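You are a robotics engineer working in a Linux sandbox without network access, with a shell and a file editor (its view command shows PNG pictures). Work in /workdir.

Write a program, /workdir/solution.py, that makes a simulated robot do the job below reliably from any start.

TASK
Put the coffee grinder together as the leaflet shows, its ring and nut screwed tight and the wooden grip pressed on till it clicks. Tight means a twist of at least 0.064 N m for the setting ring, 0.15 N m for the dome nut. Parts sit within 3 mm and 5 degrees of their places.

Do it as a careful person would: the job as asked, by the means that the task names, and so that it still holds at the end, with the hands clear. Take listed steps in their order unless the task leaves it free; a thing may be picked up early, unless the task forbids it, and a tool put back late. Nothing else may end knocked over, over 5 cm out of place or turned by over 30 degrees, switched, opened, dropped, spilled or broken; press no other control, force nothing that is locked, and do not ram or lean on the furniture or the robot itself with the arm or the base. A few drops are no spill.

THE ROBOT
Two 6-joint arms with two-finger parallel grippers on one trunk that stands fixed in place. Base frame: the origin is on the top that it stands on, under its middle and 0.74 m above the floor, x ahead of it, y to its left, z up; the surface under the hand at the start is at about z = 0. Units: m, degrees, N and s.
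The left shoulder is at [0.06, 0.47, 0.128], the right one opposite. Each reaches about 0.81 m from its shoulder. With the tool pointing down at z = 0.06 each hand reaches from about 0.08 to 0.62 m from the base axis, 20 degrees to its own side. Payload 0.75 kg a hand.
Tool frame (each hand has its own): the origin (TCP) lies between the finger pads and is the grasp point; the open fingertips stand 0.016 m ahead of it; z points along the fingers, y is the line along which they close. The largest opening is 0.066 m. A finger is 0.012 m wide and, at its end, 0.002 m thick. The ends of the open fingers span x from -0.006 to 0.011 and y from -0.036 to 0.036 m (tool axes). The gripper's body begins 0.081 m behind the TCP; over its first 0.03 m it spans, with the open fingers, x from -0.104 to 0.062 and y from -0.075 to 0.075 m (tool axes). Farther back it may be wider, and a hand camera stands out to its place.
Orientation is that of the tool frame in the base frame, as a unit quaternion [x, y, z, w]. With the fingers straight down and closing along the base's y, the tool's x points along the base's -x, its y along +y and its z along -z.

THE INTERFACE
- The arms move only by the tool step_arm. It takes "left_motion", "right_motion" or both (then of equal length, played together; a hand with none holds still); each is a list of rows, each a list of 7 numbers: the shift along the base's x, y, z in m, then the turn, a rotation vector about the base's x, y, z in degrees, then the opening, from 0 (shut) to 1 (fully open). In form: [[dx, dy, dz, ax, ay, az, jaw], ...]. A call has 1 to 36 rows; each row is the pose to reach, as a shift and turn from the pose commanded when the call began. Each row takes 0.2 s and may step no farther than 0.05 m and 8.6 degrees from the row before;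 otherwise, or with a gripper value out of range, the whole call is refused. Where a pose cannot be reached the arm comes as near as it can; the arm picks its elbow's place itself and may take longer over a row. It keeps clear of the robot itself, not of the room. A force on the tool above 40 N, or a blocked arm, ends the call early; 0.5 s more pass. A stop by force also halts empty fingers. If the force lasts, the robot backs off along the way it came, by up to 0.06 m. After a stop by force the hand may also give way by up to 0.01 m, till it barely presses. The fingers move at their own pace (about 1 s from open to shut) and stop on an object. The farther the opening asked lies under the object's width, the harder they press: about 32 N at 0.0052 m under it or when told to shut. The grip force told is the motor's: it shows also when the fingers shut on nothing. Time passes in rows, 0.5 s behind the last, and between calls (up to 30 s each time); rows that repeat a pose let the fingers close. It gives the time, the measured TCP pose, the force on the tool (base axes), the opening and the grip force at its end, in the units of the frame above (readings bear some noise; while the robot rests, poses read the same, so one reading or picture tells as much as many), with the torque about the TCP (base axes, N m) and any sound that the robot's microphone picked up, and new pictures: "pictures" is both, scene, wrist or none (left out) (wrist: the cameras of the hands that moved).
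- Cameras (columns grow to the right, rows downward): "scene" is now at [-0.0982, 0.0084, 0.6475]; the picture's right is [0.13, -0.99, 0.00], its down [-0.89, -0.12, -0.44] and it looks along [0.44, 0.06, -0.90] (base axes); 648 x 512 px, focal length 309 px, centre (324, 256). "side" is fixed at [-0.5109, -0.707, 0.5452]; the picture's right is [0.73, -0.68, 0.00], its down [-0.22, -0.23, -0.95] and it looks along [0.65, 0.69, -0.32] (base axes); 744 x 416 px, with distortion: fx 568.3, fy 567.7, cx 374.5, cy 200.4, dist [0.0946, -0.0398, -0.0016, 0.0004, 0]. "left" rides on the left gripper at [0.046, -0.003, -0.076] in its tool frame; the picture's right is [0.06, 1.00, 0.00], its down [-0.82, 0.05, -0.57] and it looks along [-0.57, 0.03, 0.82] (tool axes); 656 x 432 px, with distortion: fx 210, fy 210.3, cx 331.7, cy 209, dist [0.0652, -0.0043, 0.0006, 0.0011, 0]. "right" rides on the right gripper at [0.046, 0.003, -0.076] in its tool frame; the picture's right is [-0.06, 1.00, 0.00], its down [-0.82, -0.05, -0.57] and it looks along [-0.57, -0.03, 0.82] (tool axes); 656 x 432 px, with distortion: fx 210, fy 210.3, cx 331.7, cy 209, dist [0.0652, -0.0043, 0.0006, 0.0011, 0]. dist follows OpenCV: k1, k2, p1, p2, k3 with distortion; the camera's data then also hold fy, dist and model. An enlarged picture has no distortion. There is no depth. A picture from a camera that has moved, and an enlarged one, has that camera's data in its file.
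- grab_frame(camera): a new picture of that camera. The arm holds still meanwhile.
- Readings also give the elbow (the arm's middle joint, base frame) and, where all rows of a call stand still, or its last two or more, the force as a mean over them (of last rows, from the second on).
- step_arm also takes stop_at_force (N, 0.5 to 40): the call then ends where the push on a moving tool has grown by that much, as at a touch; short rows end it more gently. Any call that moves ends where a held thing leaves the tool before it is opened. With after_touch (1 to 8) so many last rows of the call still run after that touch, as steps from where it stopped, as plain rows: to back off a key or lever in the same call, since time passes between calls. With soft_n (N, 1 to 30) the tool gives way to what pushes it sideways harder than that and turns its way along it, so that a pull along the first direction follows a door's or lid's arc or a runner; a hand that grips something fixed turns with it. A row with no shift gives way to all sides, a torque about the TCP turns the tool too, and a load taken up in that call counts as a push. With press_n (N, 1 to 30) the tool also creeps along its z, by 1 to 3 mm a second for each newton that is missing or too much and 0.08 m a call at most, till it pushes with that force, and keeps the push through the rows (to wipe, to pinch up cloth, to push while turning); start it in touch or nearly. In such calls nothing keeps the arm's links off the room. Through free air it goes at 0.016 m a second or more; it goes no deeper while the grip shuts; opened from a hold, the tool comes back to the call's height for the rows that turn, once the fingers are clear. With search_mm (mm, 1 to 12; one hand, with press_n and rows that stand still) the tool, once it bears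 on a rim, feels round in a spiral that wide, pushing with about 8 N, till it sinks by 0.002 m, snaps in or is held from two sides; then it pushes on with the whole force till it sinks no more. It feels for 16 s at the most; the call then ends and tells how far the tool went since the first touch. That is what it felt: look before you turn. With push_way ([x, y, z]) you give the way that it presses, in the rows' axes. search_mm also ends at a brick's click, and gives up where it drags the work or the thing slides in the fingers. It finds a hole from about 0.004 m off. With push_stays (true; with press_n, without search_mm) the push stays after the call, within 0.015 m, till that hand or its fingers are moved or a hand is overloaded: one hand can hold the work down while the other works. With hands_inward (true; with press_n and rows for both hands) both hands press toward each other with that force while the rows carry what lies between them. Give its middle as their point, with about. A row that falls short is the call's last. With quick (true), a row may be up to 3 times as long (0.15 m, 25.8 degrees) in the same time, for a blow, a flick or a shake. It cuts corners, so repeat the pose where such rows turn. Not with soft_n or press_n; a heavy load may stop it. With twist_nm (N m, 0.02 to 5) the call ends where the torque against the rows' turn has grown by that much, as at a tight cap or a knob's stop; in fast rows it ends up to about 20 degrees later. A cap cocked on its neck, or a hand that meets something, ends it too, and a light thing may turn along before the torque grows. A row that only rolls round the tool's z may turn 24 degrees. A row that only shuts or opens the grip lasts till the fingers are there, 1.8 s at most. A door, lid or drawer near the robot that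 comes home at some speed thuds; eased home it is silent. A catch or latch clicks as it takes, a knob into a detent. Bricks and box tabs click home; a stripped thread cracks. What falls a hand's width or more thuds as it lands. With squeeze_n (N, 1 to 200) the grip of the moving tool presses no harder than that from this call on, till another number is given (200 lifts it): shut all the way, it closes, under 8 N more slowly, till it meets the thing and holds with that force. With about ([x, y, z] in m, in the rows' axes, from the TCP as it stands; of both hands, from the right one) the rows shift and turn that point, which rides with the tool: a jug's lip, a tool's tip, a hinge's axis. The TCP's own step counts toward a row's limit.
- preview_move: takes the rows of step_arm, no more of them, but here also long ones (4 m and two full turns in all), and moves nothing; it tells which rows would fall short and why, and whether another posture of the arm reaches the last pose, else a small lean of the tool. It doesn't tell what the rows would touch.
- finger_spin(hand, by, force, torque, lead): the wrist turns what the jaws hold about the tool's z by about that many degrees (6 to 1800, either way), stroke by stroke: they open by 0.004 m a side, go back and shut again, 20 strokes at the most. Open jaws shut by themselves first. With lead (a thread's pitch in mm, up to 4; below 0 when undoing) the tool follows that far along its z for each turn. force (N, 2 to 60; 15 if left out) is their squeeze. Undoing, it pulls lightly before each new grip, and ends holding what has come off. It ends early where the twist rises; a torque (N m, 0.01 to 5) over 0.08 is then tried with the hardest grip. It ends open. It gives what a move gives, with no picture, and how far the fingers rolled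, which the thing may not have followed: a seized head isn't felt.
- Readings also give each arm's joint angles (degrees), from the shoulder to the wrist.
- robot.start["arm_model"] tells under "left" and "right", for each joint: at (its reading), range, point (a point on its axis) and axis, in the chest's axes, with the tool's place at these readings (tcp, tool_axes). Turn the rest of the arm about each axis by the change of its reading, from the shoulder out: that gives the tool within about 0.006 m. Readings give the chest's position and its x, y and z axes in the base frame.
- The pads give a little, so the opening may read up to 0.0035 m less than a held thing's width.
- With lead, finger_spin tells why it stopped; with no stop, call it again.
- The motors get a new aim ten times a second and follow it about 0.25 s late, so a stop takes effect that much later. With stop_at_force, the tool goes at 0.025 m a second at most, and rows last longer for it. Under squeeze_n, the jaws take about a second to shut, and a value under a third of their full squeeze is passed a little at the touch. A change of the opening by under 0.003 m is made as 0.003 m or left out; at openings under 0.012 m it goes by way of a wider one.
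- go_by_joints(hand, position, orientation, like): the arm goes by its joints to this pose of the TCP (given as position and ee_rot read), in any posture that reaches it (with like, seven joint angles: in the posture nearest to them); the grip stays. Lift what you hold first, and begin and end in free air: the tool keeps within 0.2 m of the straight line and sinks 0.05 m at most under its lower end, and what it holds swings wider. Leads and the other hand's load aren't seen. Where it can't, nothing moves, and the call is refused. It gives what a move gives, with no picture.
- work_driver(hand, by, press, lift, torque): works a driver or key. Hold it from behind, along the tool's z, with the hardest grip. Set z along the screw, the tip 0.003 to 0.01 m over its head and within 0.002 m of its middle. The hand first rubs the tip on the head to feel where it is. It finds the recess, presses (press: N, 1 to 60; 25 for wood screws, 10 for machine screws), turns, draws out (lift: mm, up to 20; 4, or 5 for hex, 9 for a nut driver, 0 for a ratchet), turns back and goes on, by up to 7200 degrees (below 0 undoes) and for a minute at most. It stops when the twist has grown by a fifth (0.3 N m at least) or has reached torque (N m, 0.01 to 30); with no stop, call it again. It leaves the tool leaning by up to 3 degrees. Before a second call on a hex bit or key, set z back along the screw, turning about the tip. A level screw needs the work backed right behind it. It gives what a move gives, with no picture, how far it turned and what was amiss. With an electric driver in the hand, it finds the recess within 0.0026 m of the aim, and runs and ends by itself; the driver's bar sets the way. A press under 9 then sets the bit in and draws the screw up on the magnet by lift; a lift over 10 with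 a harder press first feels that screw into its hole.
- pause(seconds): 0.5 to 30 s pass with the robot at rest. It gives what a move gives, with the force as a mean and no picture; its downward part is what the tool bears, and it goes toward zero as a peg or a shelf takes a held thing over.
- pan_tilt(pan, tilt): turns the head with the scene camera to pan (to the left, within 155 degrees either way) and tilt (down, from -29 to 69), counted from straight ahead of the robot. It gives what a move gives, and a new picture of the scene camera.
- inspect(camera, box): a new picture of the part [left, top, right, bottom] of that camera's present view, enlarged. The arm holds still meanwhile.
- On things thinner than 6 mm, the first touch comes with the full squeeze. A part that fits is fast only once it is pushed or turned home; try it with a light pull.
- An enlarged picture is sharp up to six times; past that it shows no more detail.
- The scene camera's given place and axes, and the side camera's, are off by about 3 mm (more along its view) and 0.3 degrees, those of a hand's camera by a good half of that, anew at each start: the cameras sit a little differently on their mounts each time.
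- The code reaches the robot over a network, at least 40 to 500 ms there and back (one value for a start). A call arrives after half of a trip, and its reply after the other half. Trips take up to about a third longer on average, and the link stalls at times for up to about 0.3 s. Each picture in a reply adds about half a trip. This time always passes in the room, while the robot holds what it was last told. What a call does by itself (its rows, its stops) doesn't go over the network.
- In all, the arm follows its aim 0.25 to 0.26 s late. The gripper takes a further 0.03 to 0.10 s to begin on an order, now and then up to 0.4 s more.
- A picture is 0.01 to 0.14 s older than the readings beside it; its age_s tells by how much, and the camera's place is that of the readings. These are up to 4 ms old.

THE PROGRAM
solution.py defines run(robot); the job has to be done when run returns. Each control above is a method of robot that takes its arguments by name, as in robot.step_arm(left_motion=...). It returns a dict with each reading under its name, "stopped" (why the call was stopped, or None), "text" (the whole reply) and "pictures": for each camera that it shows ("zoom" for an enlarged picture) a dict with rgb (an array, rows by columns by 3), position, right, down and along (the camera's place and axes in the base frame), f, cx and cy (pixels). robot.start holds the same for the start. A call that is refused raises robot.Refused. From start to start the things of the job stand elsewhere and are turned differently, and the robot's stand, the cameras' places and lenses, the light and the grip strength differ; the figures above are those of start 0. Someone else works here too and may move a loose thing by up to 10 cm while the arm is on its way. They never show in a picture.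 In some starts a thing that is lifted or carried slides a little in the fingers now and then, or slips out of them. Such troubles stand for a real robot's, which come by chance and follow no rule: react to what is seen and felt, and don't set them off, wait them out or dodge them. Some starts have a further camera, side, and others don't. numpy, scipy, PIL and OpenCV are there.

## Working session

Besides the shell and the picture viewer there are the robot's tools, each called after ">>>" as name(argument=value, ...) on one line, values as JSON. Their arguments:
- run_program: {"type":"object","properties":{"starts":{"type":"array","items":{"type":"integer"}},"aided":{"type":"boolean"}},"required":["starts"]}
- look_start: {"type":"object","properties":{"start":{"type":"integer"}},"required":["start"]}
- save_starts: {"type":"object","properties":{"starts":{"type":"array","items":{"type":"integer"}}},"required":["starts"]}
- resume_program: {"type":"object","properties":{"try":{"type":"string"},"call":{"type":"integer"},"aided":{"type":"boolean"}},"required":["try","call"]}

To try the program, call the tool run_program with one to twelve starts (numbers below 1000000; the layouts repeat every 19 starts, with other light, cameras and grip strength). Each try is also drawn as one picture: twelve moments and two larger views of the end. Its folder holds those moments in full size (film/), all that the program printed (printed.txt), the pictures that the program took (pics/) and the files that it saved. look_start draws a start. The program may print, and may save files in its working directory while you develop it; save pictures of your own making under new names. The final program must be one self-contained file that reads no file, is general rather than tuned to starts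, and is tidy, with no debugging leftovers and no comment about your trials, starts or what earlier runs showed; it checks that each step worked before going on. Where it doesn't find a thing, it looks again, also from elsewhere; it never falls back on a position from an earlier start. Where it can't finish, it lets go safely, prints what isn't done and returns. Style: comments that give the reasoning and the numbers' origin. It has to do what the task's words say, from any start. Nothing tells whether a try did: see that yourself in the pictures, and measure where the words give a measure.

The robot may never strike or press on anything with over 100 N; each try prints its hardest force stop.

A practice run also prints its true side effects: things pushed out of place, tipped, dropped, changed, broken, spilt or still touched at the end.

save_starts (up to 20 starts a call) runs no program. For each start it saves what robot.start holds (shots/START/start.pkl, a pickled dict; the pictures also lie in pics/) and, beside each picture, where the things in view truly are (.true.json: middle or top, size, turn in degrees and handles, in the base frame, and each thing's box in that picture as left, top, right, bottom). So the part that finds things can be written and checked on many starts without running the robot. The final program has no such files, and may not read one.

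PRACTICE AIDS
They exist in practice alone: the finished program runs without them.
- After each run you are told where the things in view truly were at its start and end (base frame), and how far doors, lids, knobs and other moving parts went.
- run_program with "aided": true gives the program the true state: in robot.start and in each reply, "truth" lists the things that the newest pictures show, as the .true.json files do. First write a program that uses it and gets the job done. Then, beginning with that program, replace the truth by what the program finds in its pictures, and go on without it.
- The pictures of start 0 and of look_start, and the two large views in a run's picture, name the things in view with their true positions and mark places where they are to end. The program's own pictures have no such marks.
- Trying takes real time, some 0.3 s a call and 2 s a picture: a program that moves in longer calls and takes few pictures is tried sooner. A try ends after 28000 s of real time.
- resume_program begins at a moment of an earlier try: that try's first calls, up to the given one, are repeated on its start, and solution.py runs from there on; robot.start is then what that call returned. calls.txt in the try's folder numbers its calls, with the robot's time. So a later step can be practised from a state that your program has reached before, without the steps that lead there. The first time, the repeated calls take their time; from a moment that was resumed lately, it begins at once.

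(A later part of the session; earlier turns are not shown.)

```bash
cd /workdir/dev; cat src/50_arm.py
```

```text
# ---------------------------------------------------------------------------------------------
# The arms
# ---------------------------------------------------------------------------------------------

# Link lengths (m) and joint ranges from the arm model. The ranges are cut by a few degrees,
# since the aims lead the joints. The robot refuses to swing a shoulder inward beyond 77 degrees.
UPPER_ARM, FOREARM, HAND = np.array([0.06, 0, 0.3]), 0.3, 0.1997
LOWEST, HIGHEST = rad([-100, -45, 20, -170, 8, -162]), rad([76.3, 66, 172, 170, 120, 162])
WIDEST = 0.066
GRIP_POINT = np.array([0.0025, 0, 0.0145])  # in the tool frame, just behind the middle of the fingertips
CAMERA_PLACE = {'left': (0.0465, -0.0028, -0.0761), 'right': (0.0464, 0.0028, -0.0761)}


class Trouble(Exception):
    """A step didn't go as planned."""


def hand_at(point, facing, lean=0.0):
    """The tool's pose with the fingertips at a point, pointing down but leaning the way it faces.
    The hand's camera is at its back and looks that way."""
    axes = rz(facing) @ ry(np.pi - lean)
    return pose(point - axes @ GRIP_POINT, axes)


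@functools.cache
def hand_balls(opening):
    """The hand as balls (x, y, z, radius) in the tool frame."""
    balls = []
    for z in (16, 10, 2, -8, -20, -34, -48, -62, -76):
        corners = finger_section(z, opening)
        for x, y, _ in np.r_[corners, (corners[::2] + corners[1::2]) / 2]:
            balls += [(x, y, z, 0.04 * (16 - z)), (x, -y, z, 0.04 * (16 - z))]
    balls += [(x, y, -96, 20) for x in (-20, 20) for y in range(-63, 64, 21)]  # the rail
    balls += [(x, y, -100, 24) for x in (-85, -60, -35) for y in (-10, 10)] + [(-75, 0, -135, 30)]  # the bracket
    balls += [(46, 0, -84, 23)] + [(0, 0, z, 42) for z in (-130, -165, -200)]  # the camera and the wrist
    return np.array(balls) * MM


class Arm:
    """One arm. Its joints are read with errors of several degrees, which the belief learns; poses here are true ones."""

    def __init__(self, cell, name):
        self.cell, self.name, self.side = cell, name, -1 if name == 'left' else 1
        self.shoulder = np.array([0.06, -0.47 * self.side, 0.128])
        self.command, self.command_known = self.reading(), False
        self.opening, self.load = WIDEST, None
        self.trim, self.trim_doubt = np.zeros((6, 2)), np.tile(np.diag(rad([0.15, 0.1]) ** 2), (6, 1, 1))
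        camera = Picture(cell.robot.start['pictures'][name]).pose
        self.mount = pose(CAMERA_PLACE[name], (inv(self.reading()) @ camera)[:3, :3])
        self.picture_offsets = [gap(camera @ inv(self.mount), self.reading())]
        cell.belief.put(name + ' joints', np.zeros(6), np.diag(rad([0.5, 0.5, 0.5, 2.5, 3, 2.5]) ** 2))
        cell.belief.put(name + ' base', np.eye(4), spread([9, 9, 4], 0.05))
        cell.belief.put(name + ' camera', self.mount, spread(1.7, 0.2))

    def __repr__(self):
        return self.name + ' hand'

    # Kinematics

    def links(self, q):
        """The elbow's place and the tool's pose."""
        heading = rz(self.side * q[0])
        elbow = self.shoulder + heading @ ry(q[1]) @ UPPER_ARM
        forearm = heading @ ry(q[1] + q[2])
        axes = forearm @ rz(self.side * q[3]) @ ry(q[4]) @ rz(self.side * q[5])
        return elbow, pose(elbow + FOREARM * forearm[:, 2] + HAND * axes[:, 2], axes)

    def solve(self, frame):
        """The joint angles for a pose, with the elbow up. Out of reach the arm is stretched."""
        wrist = frame[:3, 3] - HAND * frame[:3, 2] - self.shoulder
        upper, crook = norm(UPPER_ARM), np.arctan2(UPPER_ARM[0], UPPER_ARM[2])
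        bend = np.arccos(np.clip((wrist @ wrist - upper ** 2 - FOREARM ** 2) / (2 * upper * FOREARM), -1, 1))
        rise = np.arctan2(norm(wrist[:2]), wrist[2]) - np.arctan2(FOREARM * np.sin(bend), upper + FOREARM * np.cos(bend))
        rest = (rz(bearing(wrist)) @ ry(rise + bend)).T @ frame[:3, :3]
        return np.array([self.side * bearing(wrist), rise - crook, bend + crook, self.side * bearing(rest[:2, 2]),
                         np.arccos(np.clip(rest[2, 2], -1, 1)), self.side * np.arctan2(rest[2, 1], -rest[2, 0])])

    def reading(self):
        now = self.cell.readings
        return pose(now[self.name + '_position'], Rotation.from_quat(now[self.name + '_ee_rot']).as_matrix())

    def joints(self):
        return self.solve(self.reading())

    def width(self):
        return self.cell.readings[self.name + '_grip_width']

    def tool(self, q=None, values=None):
        values = self.cell.belief.values if values is None else values
        q = self.joints() if q is None else q
        return values[self.name + ' base'] @ self.links(q + values[self.name + ' joints'])[1]

    def joints_for(self, frame):
        values = self.cell.belief.values
        return self.solve(inv(values[self.name + ' base']) @ frame) - values[self.name + ' joints']

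    def reaches(self, frame):
        q = self.joints_for(frame)
        return bool(np.all((q > LOWEST) & (q < HIGHEST)))

    def balls(self, q, opening, load=None):
        """The forearm, the hand and what it holds (a part and its pose in the hand) as balls in the room."""
        balls = hand_balls(round(opening, 3))
        if load:
            balls = np.r_[balls, np.column_stack([apply(load[1], load[0].hull), np.zeros(len(load[0].hull))])]
        tool, elbow = self.tool(q), self.links(q)[0]
        forearm = np.linspace(apply(tool, (0, 0, -HAND)), elbow, 7)[1:]
        return np.r_[np.column_stack([apply(tool, balls[:, :3]), balls[:, 3]]), np.column_stack([forearm, np.full(6, 0.032)])]

    def carried(self):
        return (self.load, self.cell.belief.values[self.load]) if self.load else None

    # Motion

    def lag(self, q, ways):
        """How far each joint comes to rest from its aim after moving up (1), down (-1) or not at all.
        Sag and friction grow with the weight on the shoulder and the elbow; the trim is learned on the way."""
        out = 0.06 * np.cos(q[1]) + 0.3 * np.sin(q[1]) + 0.3 * np.sin(q[1] + q[2])
        fore = 0.3 * np.sin(q[1] + q[2])
        sag = rad([0, 0.33 + 1.95 * out, 1.3 * fore, 0, 0, 0])
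        friction = rad([0.18, 0.17 + 1.95 * out, 0.12 + 1.1 * fore, 0.17, 0.28, 0.25])
        return sag + self.trim[:, 0] - ways * (friction + self.trim[:, 1])

    def send(self, frames, **options):
        """Commands the poses in turn. Tells whether the arm went through them all."""
        dense = [self.command]
        for frame in frames:
            start, step = dense[-1], gap(dense[-1], frame)
            count = int(max(norm(step[:3]) / 0.048, norm(step[3:]) / rad(8.4))) + 1
            dense += [nudged(start, step * (k + 1) / count) for k in range(count)]
        for first in range(1, len(dense), 21):  # less than half a turn in one call
            chunk = dense[first:first + 21]
            steps = [gap(self.command, frame) for frame in chunk]
            rows = [[*step[:3].tolist(), *deg(step[3:]).tolist(), float(self.opening / WIDEST)] for step in steps]
            reply = self.cell.call('step_arm', **{self.name + '_motion': rows}, **options)
            self.command = chunk[-1]
            if self.load and self.width() < self.load.width / 3:
                self.command, self.command_known, part = self.reading(), False, self.load
                self.cell.lose(part)
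                raise Trouble(f'the {part} has slipped out of the fingers')
            if reply['stopped'] or 'out of reach' in reply['text']:
                self.command, self.command_known = self.reading(), False
                return False
            if 'press_n' in options:
                self.command, self.command_known = self.reading(), False
        return True

    def follow(self, path, free=True, **options):
        """Takes the joints along a path, each aim leading its joint by the lag. At the end the aims
        go to where the joints carry no friction, or they would creep on."""
        start = at = self.joints()
        ways, aims = np.zeros(6), []
        for q in path:
            moves = np.abs(q - at) > rad(0.05)
            ways, at = np.where(moves, np.sign(q - at), ways), np.where(moves, q, at)
            aims.append(at - self.lag(at, ways))
        aims += [aims[-1]] * 2 + [at - self.lag(at, 0)]
        done = self.send([self.links(q)[1] for q in aims], **options)
        self.trim_doubt += np.diag(rad([0.02, 0.015]) ** 2) * (1 + 30 * np.abs(at - start)[1:3].sum())
        if done and free:
            # A Kalman step for each joint that was to move; every move also ends 0.12 degrees off at random.
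            slope = np.column_stack([np.abs(ways), -ways])
            shared = np.einsum('jab,jb->ja', self.trim_doubt, slope)
            gain = shared / (np.sum(shared * slope, axis=1, keepdims=True) + rad(0.12) ** 2)
            self.trim += gain * np.clip(self.joints() - at, -rad(0.8), rad(0.8))[:, None]
            self.trim_doubt -= gain[:, :, None] * shared[:, None]
        return done

    def line(self, frame, speed=0.1, **options):
        """Goes straight to a pose."""
        start = self.tool()
        step = gap(start, frame)
        count = int(max(norm(step[:3]) / (0.2 * speed), norm(step[3:]) / rad(6))) + 1
        path = [self.joints_for(nudged(start, step * (k + 1) / count)) for k in range(count)]
        if np.any(np.abs(np.diff([self.joints()] + path, axis=0)) > rad(40)) or np.any((path < LOWEST - rad(5)) | (path > HIGHEST + rad([0.7, 3, 3, 3, 3, 3]))):
            raise Trouble(f'the {self} cannot go straight there')
        return self.follow(path, **options)

    def miss(self, frame, point=GRIP_POINT):
        """How far a point of the tool is from where it would be at the given pose."""
        return apply(self.tool(), point) - apply(frame, point)

    def settle(self, frame, within, point=GRIP_POINT, height=1.5 * MM, tries=6):
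        """Every move ends about half a millimetre off at random, so it is repeated till it is good."""
        for _ in range(tries):
            miss = self.miss(frame, point)
            if norm(miss[:2]) < within and abs(miss[2]) < height and norm(gap(self.tool(), frame)[3:]) < rad(0.8):
                return True
            if not self.line(frame):
                raise Trouble(f'the {self} met something')
        return False

    def grip(self, opening, squeeze=200):
        self.opening = float(np.clip(opening, 0, WIDEST))
        self.send([self.command] * 2, squeeze_n=squeeze)
        self.trim_doubt[1:3, 0, 0] += rad(0.15) ** 2  # the load may change

    def roll(self):
        return self.side * self.joints()[5]

    def turn(self, angle, **options):
        """Rolls the last joint alone, so that the hand stays where it is."""
        count = int(abs(angle) / rad(7)) + 1
        return self.send([self.command @ pose(axes=rz(each)) for each in np.linspace(0, angle, count + 1)[1:]] + [self.command @ pose(axes=rz(angle))], **options)

    def twist(self):
        """The torque against a clockwise turn, as the motors tell it."""
        return -np.dot(self.cell.readings[self.name + '_wrist_torque'], self.reading()[:3, 2])

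    def resume(self):
        """After a stop the commanded pose isn't known well; a move by joints sets it anew."""
        if not self.command_known:
            q = self.joints()
            frame = self.links(q - self.lag(q, 0))[1]
            like = deg(np.insert(q, 2, 0)).tolist()
            try:
                self.cell.call('go_by_joints', hand=self.name, position=frame[:3, 3].tolist(),
                               orientation=Rotation.from_matrix(frame[:3, :3]).as_quat().tolist(), like=like)
                self.command, self.command_known = frame, True
            except self.cell.robot.Refused:
                pass

    # Finding a way

    def room(self, path):
        """The least distance to anything at each of the joint angles."""
        opening = max(self.width(), self.opening)
        return self.cell.distance(np.array([self.balls(q, opening, self.carried()) for q in path]), (self,))

    def raised(self, q, height):
        """The joint angles with the tool lifted to a height, drawn in as far as that takes."""
        frame = self.tool(q)
        frame[2, 3] = max(frame[2, 3], height)
        inward = np.r_[unit((self.shoulder - frame[:3, 3])[:2]), 0]
        for back in np.arange(0, 0.3, 0.03):
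            if self.reaches(shifted(frame, inward * back)):
                return self.joints_for(shifted(frame, inward * back))
        return q

    def between(self, corners):
        """Joint angles along the corners, in steps that fit a row."""
        path = []
        for a, b in zip(corners, corners[1:]):
            marks = [self.links(q)[1] for q in np.linspace(a, b, 7)]
            steps = np.array([gap(*pair) for pair in zip(marks, marks[1:])])
            count = int(6 * max(norm(steps[:, :3], axis=1).max() / 0.042, norm(steps[:, 3:], axis=1).max() / rad(8))) + 1
            path += list(np.linspace(a, b, count + 1)[1:]) if np.abs(a - b).max() > 1e-6 else []
        return path or [corners[-1]]

    def way_to(self, goal):
        """The lowest way over everything. Near its ends it may be as tight as they are."""
        start = self.joints()
        ends = self.room([start, goal])
        places = [self.tool(q)[:3, 3] for q in (start, goal)]
        best = (-np.inf, None)
        for height, inward in itertools.product((0, 0.1, 0.14, 0.18, 0.22, 0.26, 0.3, 0.34, 0.38), (False, True)):
            corners = [start, self.raised(start, height), self.raised(goal, height), goal]
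            if inward:
                corners.insert(2, np.r_[corners[2][0], corners[1][1:]] if corners[1][1] < corners[2][1] else np.r_[corners[1][0], corners[2][1:]])
            path = self.between(corners)
            checks = np.array([q for pair in zip([start] + path, path) for q in np.linspace(*pair, 3)[1:]])
            passed = np.array([self.tool(q)[:3, 3] for q in checks])
            needed = np.min([end - 3 * MM + 0.08 * norm(passed - place, axis=1) for end, place in zip(ends, places)], axis=0)
            spare = np.min(self.room(checks) - np.minimum(needed, 0.025))
            if spare >= 0:
                return path
            best = max(best, (spare, path), key=lambda item: item[0])
        if best[0] < -0.012:
            raise Trouble(f'the {self} finds no free way')
        return best[1]

    def travel(self, frame, opening=None):
        """Goes to a pose through free air."""
        if not self.reaches(frame):
            raise Trouble(f'the {self} does not reach there')
        self.resume()
        if opening is not None:
            self.opening = min(opening, WIDEST)
        path = self.way_to(self.joints_for(frame))
        before = path[-2] if len(path) > 1 else self.joints()
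        if not self.follow(path[:-1] + [before + (path[-1] - before) * share for share in (0.6, 0.9, 1)]):
            raise Trouble(f'the {self} was stopped on its way')

    def park(self):
        """Swings the hand out to its own side, where it hides nothing from the head."""
        heading = -self.side * rad(50)
        frame = hand_at(self.shoulder + rz(heading) @ (0.27, 0, 0.15), heading)
        if norm(self.miss(frame)) > 0.05:
            self.travel(frame)
```

```bash
cd /workdir/dev; cat src/60_cell.py
```

```text
# ---------------------------------------------------------------------------------------------
# The table, and looking at it
# ---------------------------------------------------------------------------------------------

# The robot's own bulk: the head's mast, which leans back, and the foot of each arm.
ROBOT_BLOCKS = np.array([post(54, 0, 35), post(40, 35, 80), post(26, 80, 200, x=-15), post(28, 200, 330, x=-35), post(28, 330, 500, x=-58)]
                        + [b for y in (470, -470) for b in (post(100, 0, 20, 60, y), post(68, 20, 165, 60, y), block(-140, 0, y - 55, y + 55, 0, 75))])
TABLE = 'table'


def block_distance(points, blocks):
    """From points to the nearest of the blocks; negative inside."""
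    beyond = np.abs(points[..., None, :] - blocks[:, :3]) - blocks[:, 3:6]
    flat = beyond[..., :2] + blocks[:, 6:]
    flat = norm(np.maximum(flat, 0), axis=-1) + np.minimum(flat.max(axis=-1), 0) - blocks[:, 6]
    return (np.hypot(np.maximum(flat, 0), np.maximum(beyond[..., 2], 0)) + np.minimum(np.maximum(flat, beyond[..., 2]), 0)).min(axis=-1)


class Cell:
    """The robot with what it knows of its table."""

    def __init__(self, robot):
        self.robot, self.readings, self.belief = robot, robot.start, Belief()
        self.belief.put('scene camera', np.eye(4), spread([2, 2, 4], 0.3))
        self.lenses = {name: {key: value for key, value in data.items() if key != 'rgb'} | {'size': np.array(data['rgb'].shape[1::-1])}
                       for name, data in robot.start['pictures'].items()}
        self.head = Picture(robot.start['pictures']['scene']).pose
        self.left, self.right = self.arms = Arm(self, 'left'), Arm(self, 'right')
        self.carriers = {}  # for each part that has been found: the arm or part that its pose is counted from, or None
        self.lost = {*PARTS, BOARD}
        self.clutter = np.zeros((0, 7))
        self.fresh = True

    def call(self, name, **arguments):
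        reply = getattr(self.robot, name)(**arguments)
        self.fresh = 'left_position' in reply
        if self.fresh:
            self.readings = reply
        return reply

    # Where things are

    def frame_of(self, thing, values=None, joints=None):
        """The pose of a part, of an arm's tool or, for None, of the room."""
        values = self.belief.values if values is None else values
        if thing is None:
            return np.eye(4)
        if thing in self.arms:
            return thing.tool((joints or {}).get(thing), values)
        return self.frame_of(self.carriers[thing], values, joints) @ values[thing]

    def note(self, part, frame, doubt):
        self.carriers[part] = None
        self.lost.discard(part)
        self.belief.put(part, frame, doubt)

    def lose(self, part):
        self.hand_over(part, None, spread(3, 3))
        self.lost.add(part)

    def things(self):
        return [part for part in self.carriers if part not in self.lost]

    def mounted(self):
        return [part for part, carrier in self.carriers.items() if isinstance(carrier, Part)]

    def hand_over(self, part, carrier, doubt):
        """From now on the part rides with the carrier. The doubt, in the room's axes, is what the change adds."""
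        joints = {arm: arm.joints() for arm in self.arms}
        self.belief.derive(part, lambda values: inv(self.frame_of(carrier, values, joints)) @ self.frame_of(part, values, joints))
        self.carriers[part] = carrier
        both = np.kron(np.eye(2), self.frame_of(carrier)[:3, :3])
        self.belief.loosen(part, both.T @ doubt @ both, part.hold)
        for arm in self.arms:
            arm.load = next((held for held, by in self.carriers.items() if by is arm), None)

    def presume(self, part, frame, shift, turn):
        """Takes in that the part is near a pose on its carrier, within so many mm (where it is held) and degrees."""
        self.belief.learn(lambda values: values[part] @ pose(part.hold), frame @ pose(part.hold), np.linalg.inv(spread(shift, turn)))

    @contextlib.contextmanager
    def supposing(self, part, frame):
        """For planning as if a loose part stood elsewhere."""
        real = self.belief.values
        self.belief.values = {**real, part: frame}
        try:
            yield
        finally:
            self.belief.values = real

    def distance(self, balls, without):
        """For each set of balls the least distance to the table, the things on it and the robot."""
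        points, radii = balls[..., :3], balls[..., 3]
        least = block_distance(points, np.r_[ROBOT_BLOCKS, self.clutter])
        if TABLE not in without:
            least = np.minimum(least, points[..., 2])
        low, high = points.min(axis=(0, 1)) - 0.08, points.max(axis=(0, 1)) + 0.08
        for part in self.things():
            frame, carrier = self.frame_of(part), self.carriers[part]
            middle = apply(frame, part.shape.middle)
            if part not in without and not (carrier in self.arms and carrier in without) and norm(middle - np.clip(middle, low, high)) < part.shape.reach:
                least = np.minimum(least, block_distance(apply(inv(frame), points), part.blocks))
        for other in self.arms:
            if other not in without:
                theirs = other.balls(other.joints(), other.width())
                theirs = theirs[np.all((theirs[:, :3] > low) & (theirs[:, :3] < high), axis=1)][::-1][:120]
                if len(theirs):
                    least = np.minimum(least, (norm(points[..., None, :] - theirs[:, :3], axis=-1) - theirs[:, 3]).min(axis=-1))
        return (least - radii).min(axis=-1)

    # Looking

    def eye(self, arm, picture=None):
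        """A camera's true pose as a function of the belief's values: the head's, or that on an arm."""
        if arm is None:
            given = picture.pose if picture else self.head
            return lambda values: given @ values['scene camera']
        q = self.joints_at(arm, picture)[arm]
        return lambda values: arm.tool(q, values) @ values[arm.name + ' camera']

    def joints_at(self, arm, picture):
        """Both arms' joints when a picture was taken. A hand's camera tells its arm's pose more finely than the readings do."""
        joints = {each: each.joints() for each in self.arms}
        if arm and picture:
            joints[arm] = arm.solve(nudged(picture.pose @ inv(arm.mount), np.median(arm.picture_offsets, axis=0)))
        return joints

    def picture(self, arm, points=None, margin=0.0):
        """A picture, enlarged to the given points of the room if there are any. None if they are out of view."""
        name = arm.name if arm else 'scene'
        fresh = self.fresh
        if points is None:
            data = self.call('grab_frame', camera=name)['pictures'][name]
        else:
            lens, seen = self.lenses[name], apply(inv(self.eye(arm)(self.belief.values)), points)
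            if seen[:, 2].min() < 0.01:
                return None
            flat = seen[:, :2] / seen[:, 2:]
            flat = flat * (1 + lens.get('dist', [0])[0] * np.sum(flat ** 2, axis=1, keepdims=True))
            pixels = flat * lens['f'] + (lens['cx'], lens['cy'])
            spare = margin * lens['f'] / seen[:, 2].mean() + 2
            low, high = np.maximum(pixels.min(axis=0) - spare, 0), np.minimum(pixels.max(axis=0) + spare, lens['size'])
            if np.any(high - low < 6):
                return None
            half = lens['size'] / 2 * max(1 / 6, np.max((high - low) / lens['size']))
            middle = np.clip((low + high) / 2, half, lens['size'] - half)
            data = self.call('inspect', camera=name, box=np.round(np.r_[middle - half, middle + half]).astype(int).tolist())['pictures']['zoom']
        picture = Picture(data)
        if arm and fresh:
            arm.picture_offsets.append(gap(picture.pose @ inv(arm.mount), arm.reading()))
        return picture

    def in_front(self, part, eye, joints):
        """What may hide the part, with its pose in the camera's frame."""
        back, others = inv(eye), []
        things = [(other.shape, self.frame_of(other, None, joints)) for other in self.things() if other is not part]
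        things += [(fingers(round(arm.width(), 4)), self.frame_of(arm, None, joints)) for arm in self.arms]
        middle = apply(back @ self.frame_of(part, None, joints), part.shape.middle)
        for shape, frame in things:
            theirs = apply(back @ frame, shape.middle)
            along = np.clip(theirs @ unit(middle), 0, norm(middle) + part.shape.reach)
            if norm(theirs - along * unit(middle)) < shape.reach + part.shape.reach * along / norm(middle):
                others.append((shape, back @ frame))
        return others

    def fit(self, arm, picture, part, least=0.45, learn=True):
        """Fits a part in a picture, as far from its expected pose as the doubt allows. Gives the share of
        its outline that was found, and learns from the fit if that is at least as given."""
        eye, joints = self.eye(arm, picture), self.joints_at(arm, picture)

        def view(values):
            return inv(eye(values)) @ self.frame_of(part, values, joints)

        expected, doubt = self.belief.expect(view)
        if picture.f[0] / norm(apply(expected, part.shape.middle)) > 7 / MM:  # finer than the shapes are known
            picture = picture.shrunk(2)
        slop = spread(0.03, 0.03) if self.carriers[part] is arm else spread(0.2, 0.1)
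        doubt = doubt + slop
        others = self.in_front(part, eye(self.belief.values), joints)
        ray, axis = unit(expected[:3, 3]), expected[:3, 2]
        depth = np.sqrt(ray @ doubt[:3, :3] @ ray)
        aside = np.sqrt(max(np.trace(doubt[:3, :3]) - depth ** 2, 0) / 2)
        turn = np.sqrt(axis @ doubt[3:, 3:] @ axis)
        tilt = np.sqrt(max(np.trace(doubt[3:, 3:]) - turn ** 2, 0) / 2)
        slack = np.clip(3 * (aside + max(tilt, turn * bool(part.repeats)) * part.shape.reach), 0.7 * MM, 1.2 * MM + 0.05 * part.shape.reach)
        starts = [expected]
        if aside > 0.4 * MM:
            depths = steps_within(2.5 * depth, 0.05 * norm(expected[:3, 3]))
            turns = steps_within(min(2.5 * turn, np.pi / part.repeats), min(rad(12), 3 * MM / norm(part.shape.size[:2] / 2))) if part.repeats else [0]
            guesses = [shifted(expected @ pose(axes=rz(angle)), ray * further) for further in depths for angle in turns]
            starts += [frame for _, frame in search(picture, part.shape, guesses, 3.5 * aside + MM, others)]
        fits = []
        for start in starts:
            frame, score, told = refine([picture], part.shape, start, expected, doubt, others, slack)
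            step = gap(expected, frame)
            surprise = step @ np.linalg.solve(doubt, step)
            fits.append((score - max(surprise - 12, 0) / 100, frame, told, np.linalg.solve(doubt, step), surprise))
        score, frame, told, pull, surprise = max(fits, key=lambda item: item[0])
        self.last_fit = (arm, picture, part, frame, expected, others, score, surprise, aside)
        if learn and score >= least:
            self.belief.learn(view, frame, told, pull, slop)
        return score

    def look(self, arm, part, *more, least=0.45):
        """Takes an enlarged picture of a part and fits it there. Tells whether it was seen."""
        frame, doubt = self.belief.expect(lambda values: inv(self.eye(arm)(values)) @ self.frame_of(part, values))
        points = np.concatenate([apply(self.frame_of(each), each.hull) for each in (part, *more)])
        picture = self.picture(arm, points, 3 * np.sqrt(np.linalg.eigvalsh(doubt[:3, :3])[-1]) + 3 * MM)
        if picture is None:
            return False
        seen = self.fit(arm, picture, part, least) >= least
        for each in more:
            self.fit(arm, picture, each)
        return seen

    def learn_mount(self, arm):
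        """The fingers show where a hand's camera sits."""
        shape = fingers(arm.width(), 45)
        picture = self.picture(arm, apply(arm.tool(), shape.corners[shape.corners[:, 2] > 0]), 0.012)

        def view(values):
            return inv(values[arm.name + ' camera'])

        expected, doubt = self.belief.expect(view)
        starts = [expected] + [frame for _, frame in search(picture, shape, [expected], 6 * MM)]
        frame, score, told = max((refine([picture], shape, start, expected, doubt, slack=3 * MM) for start in starts), key=lambda fit: fit[1])
        self.last_fit = (arm, picture, Part('fingers', [slab(0, 1, 0, 1, 0, 1)], []), frame, expected, (), score, 0, 0)
        self.last_fit[2].shape = shape
        if score > 0.5:
            self.belief.learn(view, frame, told, np.linalg.solve(doubt, gap(expected, frame)), spread(0.2, 0.05))


def steps_within(limit, step):
    count = int(limit / step + 0.5)
    return np.arange(-count, count + 1) * step
```

```bash
cd /workdir/dev; cat src/70_hands.py
```

```text
# ---------------------------------------------------------------------------------------------
# Taking and leaving
# ---------------------------------------------------------------------------------------------

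SPARE, LOOSE = 0.016, 0.010  # how much wider than a part the fingers open to take it, and to let it go
LEANS = (0, 15, -15, 30, -30, 45)
KEEP_OUT = 0.105  # a hand needs this much room from the grinder's axis to take something off the table


def backed(frame, distance):
    return shifted(frame, -distance * frame[:3, 2])


def burden(cell, arm, frames, opening, without=()):
    """How awkward it is for the hand to be at these poses: near things, or near the end of a joint's
    range. Infinite where it can't be."""
    path = []
    for frame in frames:
        path.append(arm.joints_for(frame))
        if np.any((path[-1] < LOWEST) | (path[-1] > HIGHEST)):
            return np.inf
    room = cell.distance(np.array([arm.balls(q, min(opening, WIDEST)) for q in path]), (TABLE, *cell.arms, *without))
    spare = np.minimum(path - LOWEST, HIGHEST - path) / rad([5, 10, 25, 10, 12, 40])
    strain = np.sum(np.maximum(1 - spare, 0) ** 2, axis=1).max() + 0.05 * abs(path[0][5])
    return strain + np.mean(np.maximum(1 - room / 0.012, 0) ** 2) * 4 if room.min() > MM else np.inf


def grasps(part):
    """The tool's poses on a part, each with a cost that grows with its lean."""
    for lean in rad(LEANS):
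        dip = max(6.1 * np.sin(lean), -4 * np.sin(lean)) * MM  # a leaning fingertip has one corner lower
        for facing in part.facings:
            yield abs(lean) / rad(30), hand_at(part.hold + UP * dip, facing, lean)


def best_way(cell, part, goals, without=()):
    """The easiest way to take a part and bring it to one of the goals, which are lists of its poses.
    Gives the arm, the grasp and the goal's key, or None."""
    frame, known = cell.frame_of(part), {}
    least, best = np.inf, None
    for (cost, grasp), arm in itertools.product(grasps(part), cell.arms):
        if cost >= least:
            break
        picks = [shifted(frame @ grasp, UP * up) for up in (0.002, 0.015, 0.03 + part.height - part.hold[2])]
        cost += burden(cell, arm, picks, part.width + SPARE, (part, *without))
        for key, goal in goals.items():
            if cost >= least:
                break
            puts = [each @ grasp for each in goal]
            same = (arm, *np.round(puts[0].ravel(), 3))  # a round part comes to the same pose in many ways
            if same not in known:
                known[same] = burden(cell, arm, puts, part.width + LOOSE, (part, *without))
            if cost + known[same] < least:
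                least, best = cost + known[same], (arm, grasp, key)
    return best


def make_way(cell, *busy):
    for arm in cell.arms:
        if arm not in busy:
            arm.park()


def close_on(cell, arm, part, grasp):
    """Comes down on a part from above, looking twice on the way, and shuts the fingers."""
    def aim(up):
        return shifted(cell.frame_of(part) @ grasp, UP * up)

    above = max(apply(cell.frame_of(part), part.hull)[:, 2].max() - apply(aim(0), GRIP_POINT)[2], 0.01)
    make_way(cell, arm)
    arm.travel(aim(above + 0.03), part.width + SPARE)
    for up in (above + 0.008, 2 * MM):
        if not cell.look(arm, part, least=0.4):
            cell.lose(part)
            raise Trouble(f'the {part} is not where it was')
        if not arm.line(aim(up), speed=0.06):
            raise Trouble(f'the {arm} met something over the {part}')
    arm.settle(aim(0), 1.5 * MM, height=1.2 * MM)
    arm.grip(0)
    if abs(arm.width() - part.width + 1.5 * MM) > 5 * MM:
        arm.grip(part.width + SPARE)
        arm.line(aim(above + 0.03))
        cell.lose(part)
        raise Trouble(f'the fingers missed the {part}')
    cell.hand_over(part, arm, spread([1, 1, 0.7], [2, 2, 4]))
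    cell.presume(part, inv(grasp), [9, 0.4, 9], [1.5, 9, 9])  # the fingers centre what they take


def see_load(cell, arm):
    """Sees how the part lies in the hand. It may have slid and turned between the pads."""
    for shift, turn in ((1.3, [0.7, 2.5, 1.5]), (3, [1, 7, 6])):
        cell.belief.loosen(arm.load, spread([shift, 0.2, shift], turn), arm.load.hold)
        if cell.look(arm, arm.load, least=0.4):
            return True
    return False


def take(cell, arm, part, grasp):
    """Takes a part and lifts it off any peg, socket or shaft that it stands on."""
    close_on(cell, arm, part, grasp)
    frame = cell.frame_of(part)
    on_grinder = norm((frame - cell.frame_of(BODY))[:2, 3]) < 0.06
    arm.line(shifted(arm.tool(), UP * max(0.032, on_grinder * (grinder_top(cell) + 0.008 - frame[2, 3]))), speed=0.05)
    see_load(cell, arm)


def grinder_top(cell):
    return max(cell.frame_of(part)[2, 3] + part.height for part in (BODY, *cell.mounted()))


def lower(cell, arm, aim, floor, stride=0.006):
    """Lowers the load in short strides till it bears on something. The arm is soft, so a stride
    presses with a few newtons only. aim(up) is the tool's pose with the load that high over its
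    place, and the height reached is returned."""
    def height():
        return (arm.tool() @ cell.belief.values[arm.load] - aim(0) @ cell.belief.values[arm.load])[2, 3]

    up = height()
    while up > floor + 0.7 * MM:
        step = min(stride, up - floor)
        for further in (0, 3 * MM):  # the joints' friction alone may hold it back once
            arm.line(aim(up - step - further), speed=0.03, free=False)
            if up - height() > 0.3 * step:
                break
        if up - height() < 0.4 * step:
            break
        up = height()
    return height()


def let_go(cell, arm, carrier, clear):
    """Opens the fingers and lifts their tips to a height."""
    cell.hand_over(arm.load, carrier, spread([0.7, 0.7, 1], 1.5))
    arm.grip(arm.width() + LOOSE)
    arm.line(shifted(arm.tool(), UP * max(clear - apply(arm.tool(), GRIP_POINT)[2], 0.02)), speed=0.07)


def footprint(blocks, frame=np.eye(4)):
    """Blocks as upright rods that fill them: x, y, the top's height and the radius."""
    rods = []
    for x, y, z, a, b, h, r in blocks:
        grid = [np.linspace(r - half, half - r, int((half - r) / 0.008) + 1 + (half > r)) for half in (a, b)]
        rods += [(x + u, y + v, z + h, r) for u, v in itertools.product(*grid)]
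    rods = np.array(rods)
    return np.column_stack([apply(frame, rods[:, :3]), rods[:, 3]])


def footprints(cell):
    """Those of all that stands on the table, with the robot and the clutter under the key None."""
    loose = [part for part in cell.things() if cell.carriers[part] is None]
    return {None: footprint(np.r_[ROBOT_BLOCKS, cell.clutter])} | {part: footprint(part.blocks, cell.frame_of(part)) for part in loose}


def free_spots(cell, part, bodies=()):
    """Places on the table with room around the part, clear of the grinder's poses, the handiest first."""
    rods = np.concatenate([rods for thing, rods in footprints(cell).items() if thing is not part])
    radius = norm(part.hull[:, :2], axis=1).max()
    spots = []
    for x, y in itertools.product(np.arange(0.08, 0.5, 0.02), np.arange(-0.3, 0.56, 0.02)):
        room = np.min(np.hypot(rods[:, 0] - x, rods[:, 1] - y) - rods[:, 3] - 0.3 * rods[:, 2]) - radius
        apart = min(norm(body[:2, 3] - (x, y)) for body in (cell.frame_of(BODY), *bodies)) - radius
        near, far = sorted(norm(arm.shoulder[:2] - (x, y)) for arm in cell.arms)
        if room > 0.015 and apart > KEEP_OUT + 0.012 and 0.2 < near < 0.55:
            spots.append((max(0.04 - room, 0) * 6 + max(far - 0.56, 0) + norm(cell.frame_of(part)[:2, 3] - (x, y)) / 2, x, y))
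    return [np.array([x, y, 0]) for _, x, y in sorted(spots)]


def set_down(cell, arm, frame):
    """Puts the load on the table."""
    part = arm.load

    def aim(up):
        return shifted(frame, UP * up) @ inv(cell.belief.values[part])

    arm.travel(aim(0.03))
    see_load(cell, arm)
    arm.line(aim(0.008), speed=0.06)
    lower(cell, arm, aim, -3 * MM)
    let_go(cell, arm, None, part.height + 0.025)
    cell.presume(part, pose(cell.frame_of(part)[:3, 3] * [1, 1, 0], rz(yaw_of(cell.frame_of(part)))), [9, 9, 0.3], [0.2, 0.2, 9])
    if not cell.look(arm, part, least=0.4):
        cell.lose(part)
        raise Trouble(f'the {part} did not stay where it was put')


def on_table(spot, yaw):
    return [pose(spot + UP * up, rz(yaw)) for up in (0.002, 0.03)]


def move_aside(cell, part, bodies=(), goals=None):
    """Stands a part on a free spot; if goals are given, on one from which it can be brought to them."""
    for spot in free_spots(cell, part, bodies)[:40]:
        yaws = list(np.arange(0, 2 * np.pi, np.pi / 6))
        if goals:
            yaws = [yaw for yaw in (yaws if part.repeats else yaws[:1]) if could_bring(cell, part, pose(spot, rz(yaw)), goals)]
            yaws = part.yaws if yaws and not part.repeats else yaws
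        way = best_way(cell, part, {yaw: on_table(spot, yaw) for yaw in yaws})
        if way:
            arm, grasp, yaw = way
            take(cell, arm, part, grasp)
            return set_down(cell, arm, pose(spot, rz(yaw)))
    raise Trouble(f'neither hand can move the {part}')


def could_bring(cell, part, frame, goals):
    with cell.supposing(part, frame):
        return best_way(cell, part, goals) is not None


def fetch(cell, part, goals):
    """Takes a part so that it can be brought to one of the goals, by way of the table if need be.
    Gives the arm and the goal's key."""
    for _ in range(2):
        way = best_way(cell, part, goals)
        if way:
            take(cell, way[0], part, way[1])
            return way[0], way[2]
        move_aside(cell, part, goals=goals)
    raise Trouble(f'neither hand can bring the {part} to its place')
```

```bash
cd /workdir/dev; cat src/75_find.py src/78_room.py
```

```text
# ---------------------------------------------------------------------------------------------
# Finding things. Colour tells where a part may be, and its outline in an enlarged picture decides.
# ---------------------------------------------------------------------------------------------

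# Warmth, greenness and brightness from the logarithms of red, green and blue. Counted from the
# table's own, they hardly change with the light or the camera.
TONES = np.array([[1, 0, -1], [-0.5, 1, -0.5], [1 / 3, 1 / 3, 1 / 3]], np.float32)
# In the order of the search: each part's tones, and the radius (mm) of a patch that has them.
LOOKS = {BODY: (0.57, -0.13, -0.75, 45), BOARD: (0.39, -0.05, 0.03, 50), HOPPER: (0.87, -0.14, -1.24, 36), DRAWER: (0.61, -0.04, -0.39, 28),
         SHAFT: (0.25, -0.06, -0.5, 8), WASHER: (0.1, -0.12, 0.09, 9), CRANK: (0.04, -0.08, -0.82, 8), BURR: (0.1, -0.04, -0.67, 20),
         GRIP: (0.46, -0.03, -0.02, 12), NUT: (0.88, 0.16, -0.48, 10), RING: (1.0, 0.13, -0.6, 12), SPACER: (0.0, 0.02, -1.4, 6),
         SPRING: (0.02, -0.08, -0.22, 7)}
ON_BOARD = {SHAFT: (0.025, 0.08, 0.008), WASHER: (-0.03, 0.02, 0.018)}  # in its socket, and on its peg
PITCH = 0.003
GROUND = np.stack(np.meshgrid(np.arange(-0.06, 0.72, PITCH), np.arange(-0.81, 0.81, PITCH), indexing='ij'), axis=-1)
SURE, LIKELY = 0.56, 0.45  # shares of an outline; where there is no such part, up to 0.44 is found by chance


def corners_of(blocks):
    around = np.array([(np.cos(angle), np.sin(angle), z) for angle in rad(np.arange(22.5, 360, 45)) for z in (-1, 1)])
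    radius = blocks[:, None, 6:] * (1, 1, 0)
    return blocks[:, None, :3] + (blocks[:, None, 3:6] - radius) * np.sign(around) + radius * around * 1.1


class Overview:
    """A camera's whole view, with its colours counted from the table's."""

    def __init__(self, cell, arm):
        self.cell, self.arm, self.picture = cell, arm, cell.picture(arm)
        self.back = inv(cell.eye(arm, self.picture)(cell.belief.values))
        self.reached = np.min([norm(GROUND - each.shoulder[:2], axis=-1) for each in cell.arms], axis=0) < 0.66
        self.robot = self.mask(corners_of(ROBOT_BLOCKS))
        for each in cell.arms:
            if each is arm:
                self.robot |= self.mask(apply(arm.tool(), fingers(arm.width()).corners).reshape(2, -1, 3))
            else:
                q = each.joints()
                limbs = [each.shoulder, each.links(q)[0], apply(each.tool(q), (0, 0, -HAND)), apply(each.tool(q), GRIP_POINT)]
                self.robot |= self.mask(corners_of(np.array([(*p, 0.04, 0.04, 0.04, 0.04) for p in pair])).reshape(-1, 3) for pair in zip(limbs, limbs[1:]))
        tones = np.log(self.picture.rgb + np.float32(8)) @ TONES.T
        middle = self.reached & (self.on_plane(~self.robot, 0) > 0.9) & (np.abs(GROUND - (0.25, 0)) < (0.25, 0.4)).all(axis=-1)
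        samples = self.on_plane(tones, 0)[middle]
        self.tones = tones - np.median(samples[samples[:, 1] > np.median(samples[:, 1])], axis=0)
        self.bare = (np.abs(self.tones) < (0.25, 0.06, 0.7)).all(axis=-1)

    def mask(self, clouds):
        """The pixels within the outlines of some clouds of points."""
        mask = np.zeros(self.picture.size[::-1], np.uint8)
        for cloud in clouds:
            seen = apply(self.back, cloud)
            if np.any(seen[:, 2] > 0.01):
                cv2.fillConvexPoly(mask, cv2.convexHull(self.picture.pixels(seen[seen[:, 2] > 0.01]).round().astype(np.int32)), 1)
        return mask > 0

    def known(self, *but):
        clouds = [apply(self.cell.frame_of(part), corners_of(part.blocks)) for part in self.cell.things() if part not in but]
        return self.robot | self.mask(np.concatenate(clouds) if clouds else [])

    def on_plane(self, image, height, ground=GROUND):
        """An image as it falls on the ground's grid, lifted to a height."""
        pixels = self.picture.pixels(apply(self.back, np.dstack([ground, np.full(ground.shape[:2], height)])))
        return cv2.remap(image.astype(np.float32), pixels.astype(np.float32), None, cv2.INTER_LINEAR)

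    def spots(self, part, count):
        """The likeliest places of a part: patches of its colour with free table around them."""
        *tone, core = LOOKS[part]
        height = min(part.height * 0.6, 0.025) if part is not BODY else 0.06
        merit = -np.sum(((cv2.GaussianBlur(self.on_plane(self.tones, height), (0, 0), core * MM / PITCH / 2) - tone) / (0.15, 0.05, 0.3)) ** 2, axis=-1)
        free = self.on_plane(self.bare | self.known() & ~self.robot, height)
        inner, outer = (2 * int(radius * MM / PITCH) + 1 for radius in (1.5 * core + 3, 2 * core + 12))
        merit += 12 * (cv2.blur(free, (outer, outer)) * outer ** 2 - cv2.blur(free, (inner, inner)) * inner ** 2) / (outer ** 2 - inner ** 2)
        merit[~self.reached | (self.on_plane(~self.known(BOARD), height) < 0.5)] = -np.inf
        spots = []
        while len(spots) < count and merit.max() > -8:
            spots.append(np.r_[GROUND[np.unravel_index(merit.argmax(), merit.shape)], height])
            merit[norm(GROUND - spots[-1][:2], axis=-1) < 2 * core * MM + 0.01] = -np.inf
        return spots

    def clutter(self):
        """Blocks for all else that stands on the table. A thing is taken to be as tall as the picture
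        allows, up to the height of the leaflets."""
        other = cv2.morphologyEx((~self.bare & ~self.known()).astype(np.uint8), cv2.MORPH_OPEN, np.ones((7, 7)))
        ground, heights = GROUND[3::7, 3::7], np.arange(0, 0.265, 0.02)
        solid = np.cumprod([self.on_plane(~other.astype(bool), height, ground) < 0.5 for height in heights], axis=0)
        blocks = []
        for row, tops in zip(ground, solid.sum(axis=0)):
            for top, run in itertools.groupby(zip(np.ceil(tops / 2) * 0.04, row), key=lambda item: item[0]):
                places = [place for _, place in run]
                if top:
                    blocks.append((*np.mean(places, axis=0), top / 2, 3.5 * PITCH, 3.5 * PITCH * len(places), top / 2, 0))
        return np.array(blocks).reshape(-1, 7)


def standing(cell, part, place, axes):
    """The pose of a part that rests with its middle over a place, and the doubt of that pose.
    On the board or across its edge it may lie higher, and aslant."""
    frame = pose((*(place - axes @ part.shape.middle)[:2], -(part.shape.corners @ axes[2]).min()), axes)
    if BOARD in cell.things() and block_distance(apply(inv(cell.frame_of(BOARD)) @ frame, part.hull) * (1, 1, 0), BOARD.blocks[:1]).min() < MM:
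        return shifted(frame, UP * 0.008), spread([4, 4, 5], [4, 4, 6])
    return frame, spread([3, 3, 0.3], [0.15, 0.15, 6]) if axes[2, 2] > 0.99 else spread([3, 3, 1.5], 6)


def try_out(cell, arm, picture, part, frame, doubt):
    """Gives the evidence for a pose, which grows with the length of the outline that is found, and
    the share of the outline that is found. A part that would be mostly hidden counts for less."""
    cell.note(part, frame, doubt)
    score = cell.fit(arm, picture, part, learn=False)
    eye = cell.eye(arm, picture)(cell.belief.values)
    outline = Outline(picture, part.shape, inv(eye) @ frame, cell.in_front(part, eye, None), most=10 ** 6)
    cell.lost.add(part)
    return len(outline.points) * (score - 0.3), score * min(1, 1.6 * len(outline.points) / max(outline.whole, 1)), frame, doubt


def guesses(view, part):
    """Poses that a part may have, each with the share of its outline that is found there and its doubt."""
    cell, arm = view.cell, view.arm
    if part in ON_BOARD and BOARD in cell.things():
        frame = cell.frame_of(BOARD) @ pose(ON_BOARD[part])
        picture = cell.picture(arm, apply(frame, part.hull), 0.01)
        if picture:
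            yield try_out(cell, arm, picture, part, frame, spread([1.5, 1.5, 0.3], [0.7, 0.7, 15]))[1:]
    radius = 0.008 + 0.3 * norm(part.shape.size[:2])
    spots = [(spot, None) for spot in view.spots(part, 5)]
    for stance, k in itertools.product(part.stances if part in cell.carriers else part.stances[:1], range(len(spots))):
        spot, picture = spots[k] = spots[k][0], spots[k][1] or cell.picture(arm, spots[k][0][None], part.shape.reach + radius)
        if picture is None:
            continue
        eye = cell.eye(arm, picture)(cell.belief.values)
        height = apply(standing(cell, part, spot, stance)[0], part.shape.middle)[2]

        def on_ray(point, axes):
            ray = point - eye[:3, 3]
            return standing(cell, part, eye[:3, 3] + ray * (height - eye[2, 3]) / ray[2], axes)

        repeats = part.repeats if abs(stance[2, 2]) > 0.99 else 1
        yaws = np.arange(0, 2 * np.pi / repeats, min(rad(15), 0.008 / part.shape.reach)) if repeats else [0]
        found = [eye @ frame for _, frame in search(picture, part.shape, [inv(eye) @ on_ray(spot, rz(yaw) @ stance)[0] for yaw in yaws], radius)]
        poses = [on_ray(apply(frame, part.shape.middle), rz(turn) @ frame[:3, :3])
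                 for frame in found[:3 if repeats else 2] for turn in (0, np.pi)[:1 + (repeats == 1)]]
        if poses:
            yield max((try_out(cell, arm, picture, part, *each) for each in poses), key=lambda guess: guess[0])[1:]


def look_for_lost(view):
    cell = view.cell
    for part in [part for part in LOOKS if part in cell.lost]:
        best = (LIKELY, None, None)
        for guess in guesses(view, part):
            best = max(best, guess, key=lambda item: item[0])
            if best[0] > SURE:
                break
        if best[1] is not None:
            cell.note(part, *best[1:])
            if not cell.look(view.arm, part, least=0.35):
                cell.lost.add(part)


def vantage_points(cell):
    """Places from which the hands' cameras see behind things."""
    for (heading, turn), arm in itertools.product(((20, 90), (55, -90), (40, 0), (0, 60), (70, 0), (65, 90)), cell.arms):
        heading = arm.side * rad(heading)
        frame = hand_at(arm.shoulder + rz(heading) @ (0.4, 0, 0.13), heading + arm.side * rad(turn))
        if burden(cell, arm, [frame, shifted(frame, -UP * 0.02)], WIDEST) < 2:
            yield arm, frame


def survey(cell):
    """Checks that all loose things are where they were, and looks for those that are missing."""
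    make_way(cell)
    cell.head = Picture(cell.call('pan_tilt', pan=14, tilt=58)['pictures']['scene']).pose  # the whole table is in view
    for part in cell.things():
        if cell.carriers[part] is None:
            cell.belief.loosen(part, spread([1, 1, 0], [0, 0, 1]))
            if not cell.look(None, part, least=0.6 if part in (BODY, BOARD) else 0.4):
                cell.lost.add(part)
    view = Overview(cell, None)
    look_for_lost(view)
    cell.clutter = view.clutter()
    for arm, frame in vantage_points(cell):
        if not cell.lost:
            break
        make_way(cell, arm)
        arm.travel(frame, WIDEST)
        look_for_lost(Overview(cell, arm))
        cell.clutter = view.clutter()
    if cell.lost:
        raise Trouble(f'the {" and the ".join(map(str, cell.lost))} cannot be found')
# ---------------------------------------------------------------------------------------------
# The work place. Both hands have to reach the grinder, and the drawer needs a free run.
# ---------------------------------------------------------------------------------------------

def drawer_at(cell, out, up=0.0):
    """The drawer's pose when it stands out by so much. Shut, its front lies on the body's wall."""
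    return cell.frame_of(BODY) @ pose((0, -0.0184 - out, DRAWER.seat + up))


def drawer_run(cell):
    return {'in': [drawer_at(cell, 0.047), drawer_at(cell, 0.12, -0.008), drawer_at(cell, 0.12, 0.03)]}


def slide(start, end, count):
    step = gap(start, end)
    return [nudged(start, step * share) for share in np.linspace(0, 1, count)]


def in_the_way(things, start, end, margin):
    """The things that the body would sweep between two poses, that would stand in the drawer's run,
    or that would be too near the grinder to be taken later."""
    owners, rods = things
    sweep = []
    for frame in slide(start, end, 10):
        flat = np.abs((rods[:, :2] - frame[:2, 3]) @ frame[:2, :2]) - 0.06
        sweep.append(norm(np.maximum(flat, 0), axis=1) + np.minimum(flat.max(axis=1), 0) - rods[:, 3])
    swept = np.min(sweep, axis=0) < np.minimum(0.012, sweep[0] - MM)
    flat = (rods[:, :2] - end[:2, 3]) @ end[:2, :2]
    run = norm(np.maximum(np.abs(flat - (0, -0.12)) - (0.042, 0.062), 0), axis=1) - rods[:, 3] < margin
    near = norm(flat, axis=1) - rods[:, 3] < KEEP_OUT + margin
    return (set(owners[swept]) | set(owners[run & (rods[:, 2] > 0.009)]) - {DRAWER}
            | set(owners[near]) - {DRAWER, BURR, BOARD, None})


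def best_drag(cell, end, without):
    """The cost, the arm and the grasp on the body's rim for sliding it to a pose."""
    path, options = slide(cell.frame_of(BODY), end, 7), [(np.inf, None, None)]
    for arm, side, facing, lean in itertools.product(cell.arms, (1, -1), BODY.facings, rad([0, 15, -15])):
        grasp = hand_at(BODY.hold * (1, side, 1), facing, lean)
        frames = [each @ grasp for each in path]
        if all(arm.reaches(each) for each in frames) and np.abs(np.diff([arm.joints_for(each) for each in frames], axis=0)).max() < 1:
            frames += [shifted(frames[0], UP * 0.05), shifted(frames[-1], UP * 0.04)]
            options.append((burden(cell, arm, frames, BODY.width + SPARE, (BODY, *without)) + abs(lean) * 3, arm, grasp))
    return min(options, key=lambda option: option[0])


def work_places(cell):
    """Poses for the body, each with a rough cost and the parts that would have to make way, the cheapest first."""
    start, things = cell.frame_of(BODY), footprints(cell)
    del things[BODY]
    things = np.concatenate([[thing] * len(rods) for thing, rods in things.items()]), np.concatenate(list(things.values()))
    ends = [pose((x, y, start[2, 3]), rz(yaw_of(start) + turn)) for x in np.arange(0.215, 0.36, 0.02)
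            for y in np.arange(-0.11, 0.2, 0.02) for turn in rad(np.arange(-160, 181, 20))]
    options = []
    for end in [start] + ends:
        margin = 0 if end is start else 0.006  # a drag ends a little off
        near, far = sorted(norm((end[:3, 3] - arm.shoulder)[:2]) + margin for arm in cell.arms)
        if near < 0.505 and far < 0.7 and end[0, 3] > 0.195:  # the nearer hand has to stand upright over the nut
            blockers = in_the_way(things, start, end, margin)
            if not blockers & {None, BOARD, SHAFT, WASHER}:
                step = gap(start, end)
                cost = 1.5 * (end is not start) + norm(step[:3]) / 0.15 + abs(step[5]) / 2 + 2 * len(blockers)
                options.append((cost + max(near - 0.48, 0) / 0.03 + max(far - 0.58, 0) / 0.03, end, blockers))
    return sorted(options, key=lambda option: option[0])


def plan_work_place(cell):
    """The pose for the body that makes the least work. Gives it, the parts that have to make way,
    and the arm and grasp to drag the body (no arm if it may stay)."""
    start, least, best, tried = cell.frame_of(BODY), np.inf, None, 0
    for cost, end, blockers in work_places(cell):
        if cost + 0.7 >= least or (best and tried > 25):
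            break
        with cell.supposing(BODY, end):
            run = drawer_run(cell)['in']
            cost += min(lean / 2 + burden(cell, arm, [each @ grasp for each in run], WIDEST, (DRAWER, *blockers))
                        for (lean, grasp), arm in itertools.product(grasps(DRAWER), cell.arms))
        drag = (0, None, None) if np.allclose(end, start) or cost >= least else best_drag(cell, end, blockers)
        if cost + drag[0] < least:
            tried += 1
            with cell.supposing(BODY, end):
                cost += drag[0] + 2 * (DRAWER not in blockers and not best_way(cell, DRAWER, drawer_run(cell), blockers))
                if cost < least and best_way(cell, SHAFT, {yaw: [end @ pose(UP * up, rz(yaw)) for up in (0.054, 0.12)] for yaw in SHAFT.yaws}, blockers):
                    least, best = cost, (end, blockers, *drag[1:])
    if not best:
        raise Trouble('there is no room for the work')
    return best


def drag_body(cell, arm, grasp, end):
    """Slides the body by its rim, since it is too heavy to lift. It may turn in the fingers, so it
    is looked at after each leg."""
    close_on(cell, arm, BODY, grasp)
    step = gap(cell.frame_of(BODY), end)
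    for frame in slide(cell.frame_of(BODY), end, int(max(norm(step[:3]) / 0.06, abs(step[5]) / rad(40))) + 2)[1:]:
        arm.line(frame @ inv(cell.belief.values[BODY]), speed=0.05, free=False)
        if not see_load(cell, arm) or norm(gap(cell.frame_of(BODY), frame) * [1, 1, 1, 0, 0, 0.06]) > 0.025:
            break
    else:
        # Friction holds it back by some millimetres, so the last aim lies as far beyond.
        lag = gap(cell.frame_of(BODY), end) * [1, 1, 0, 0, 0, 1]
        arm.line(nudged(end, lag) @ inv(cell.belief.values[BODY]), speed=0.05, free=False)
    arm.line(arm.tool(), free=False)
    let_go(cell, arm, None, BODY.height + 0.035)
    frame = cell.frame_of(BODY)
    cell.note(BODY, pose(frame[:3, 3] * [1, 1, 0], rz(yaw_of(frame))), spread([4, 4, 0.3], [0.1, 0.1, 4]))
    if not cell.look(arm, BODY, least=0.6):
        cell.lose(BODY)
        raise Trouble('the body is not where it was slid to')


def make_room(cell):
    for _ in range(12):
        end, blockers, arm, grasp = plan_work_place(cell)
        if blockers:
            kept_clear = slide(cell.frame_of(BODY), end, 6) + [end @ pose((0, -0.1, 0))]
            move_aside(cell, min(blockers, key=PARTS.index), kept_clear)
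        elif arm:
            drag_body(cell, arm, grasp, end)
        else:
            return
    raise Trouble('the body does not come to its work place')
```

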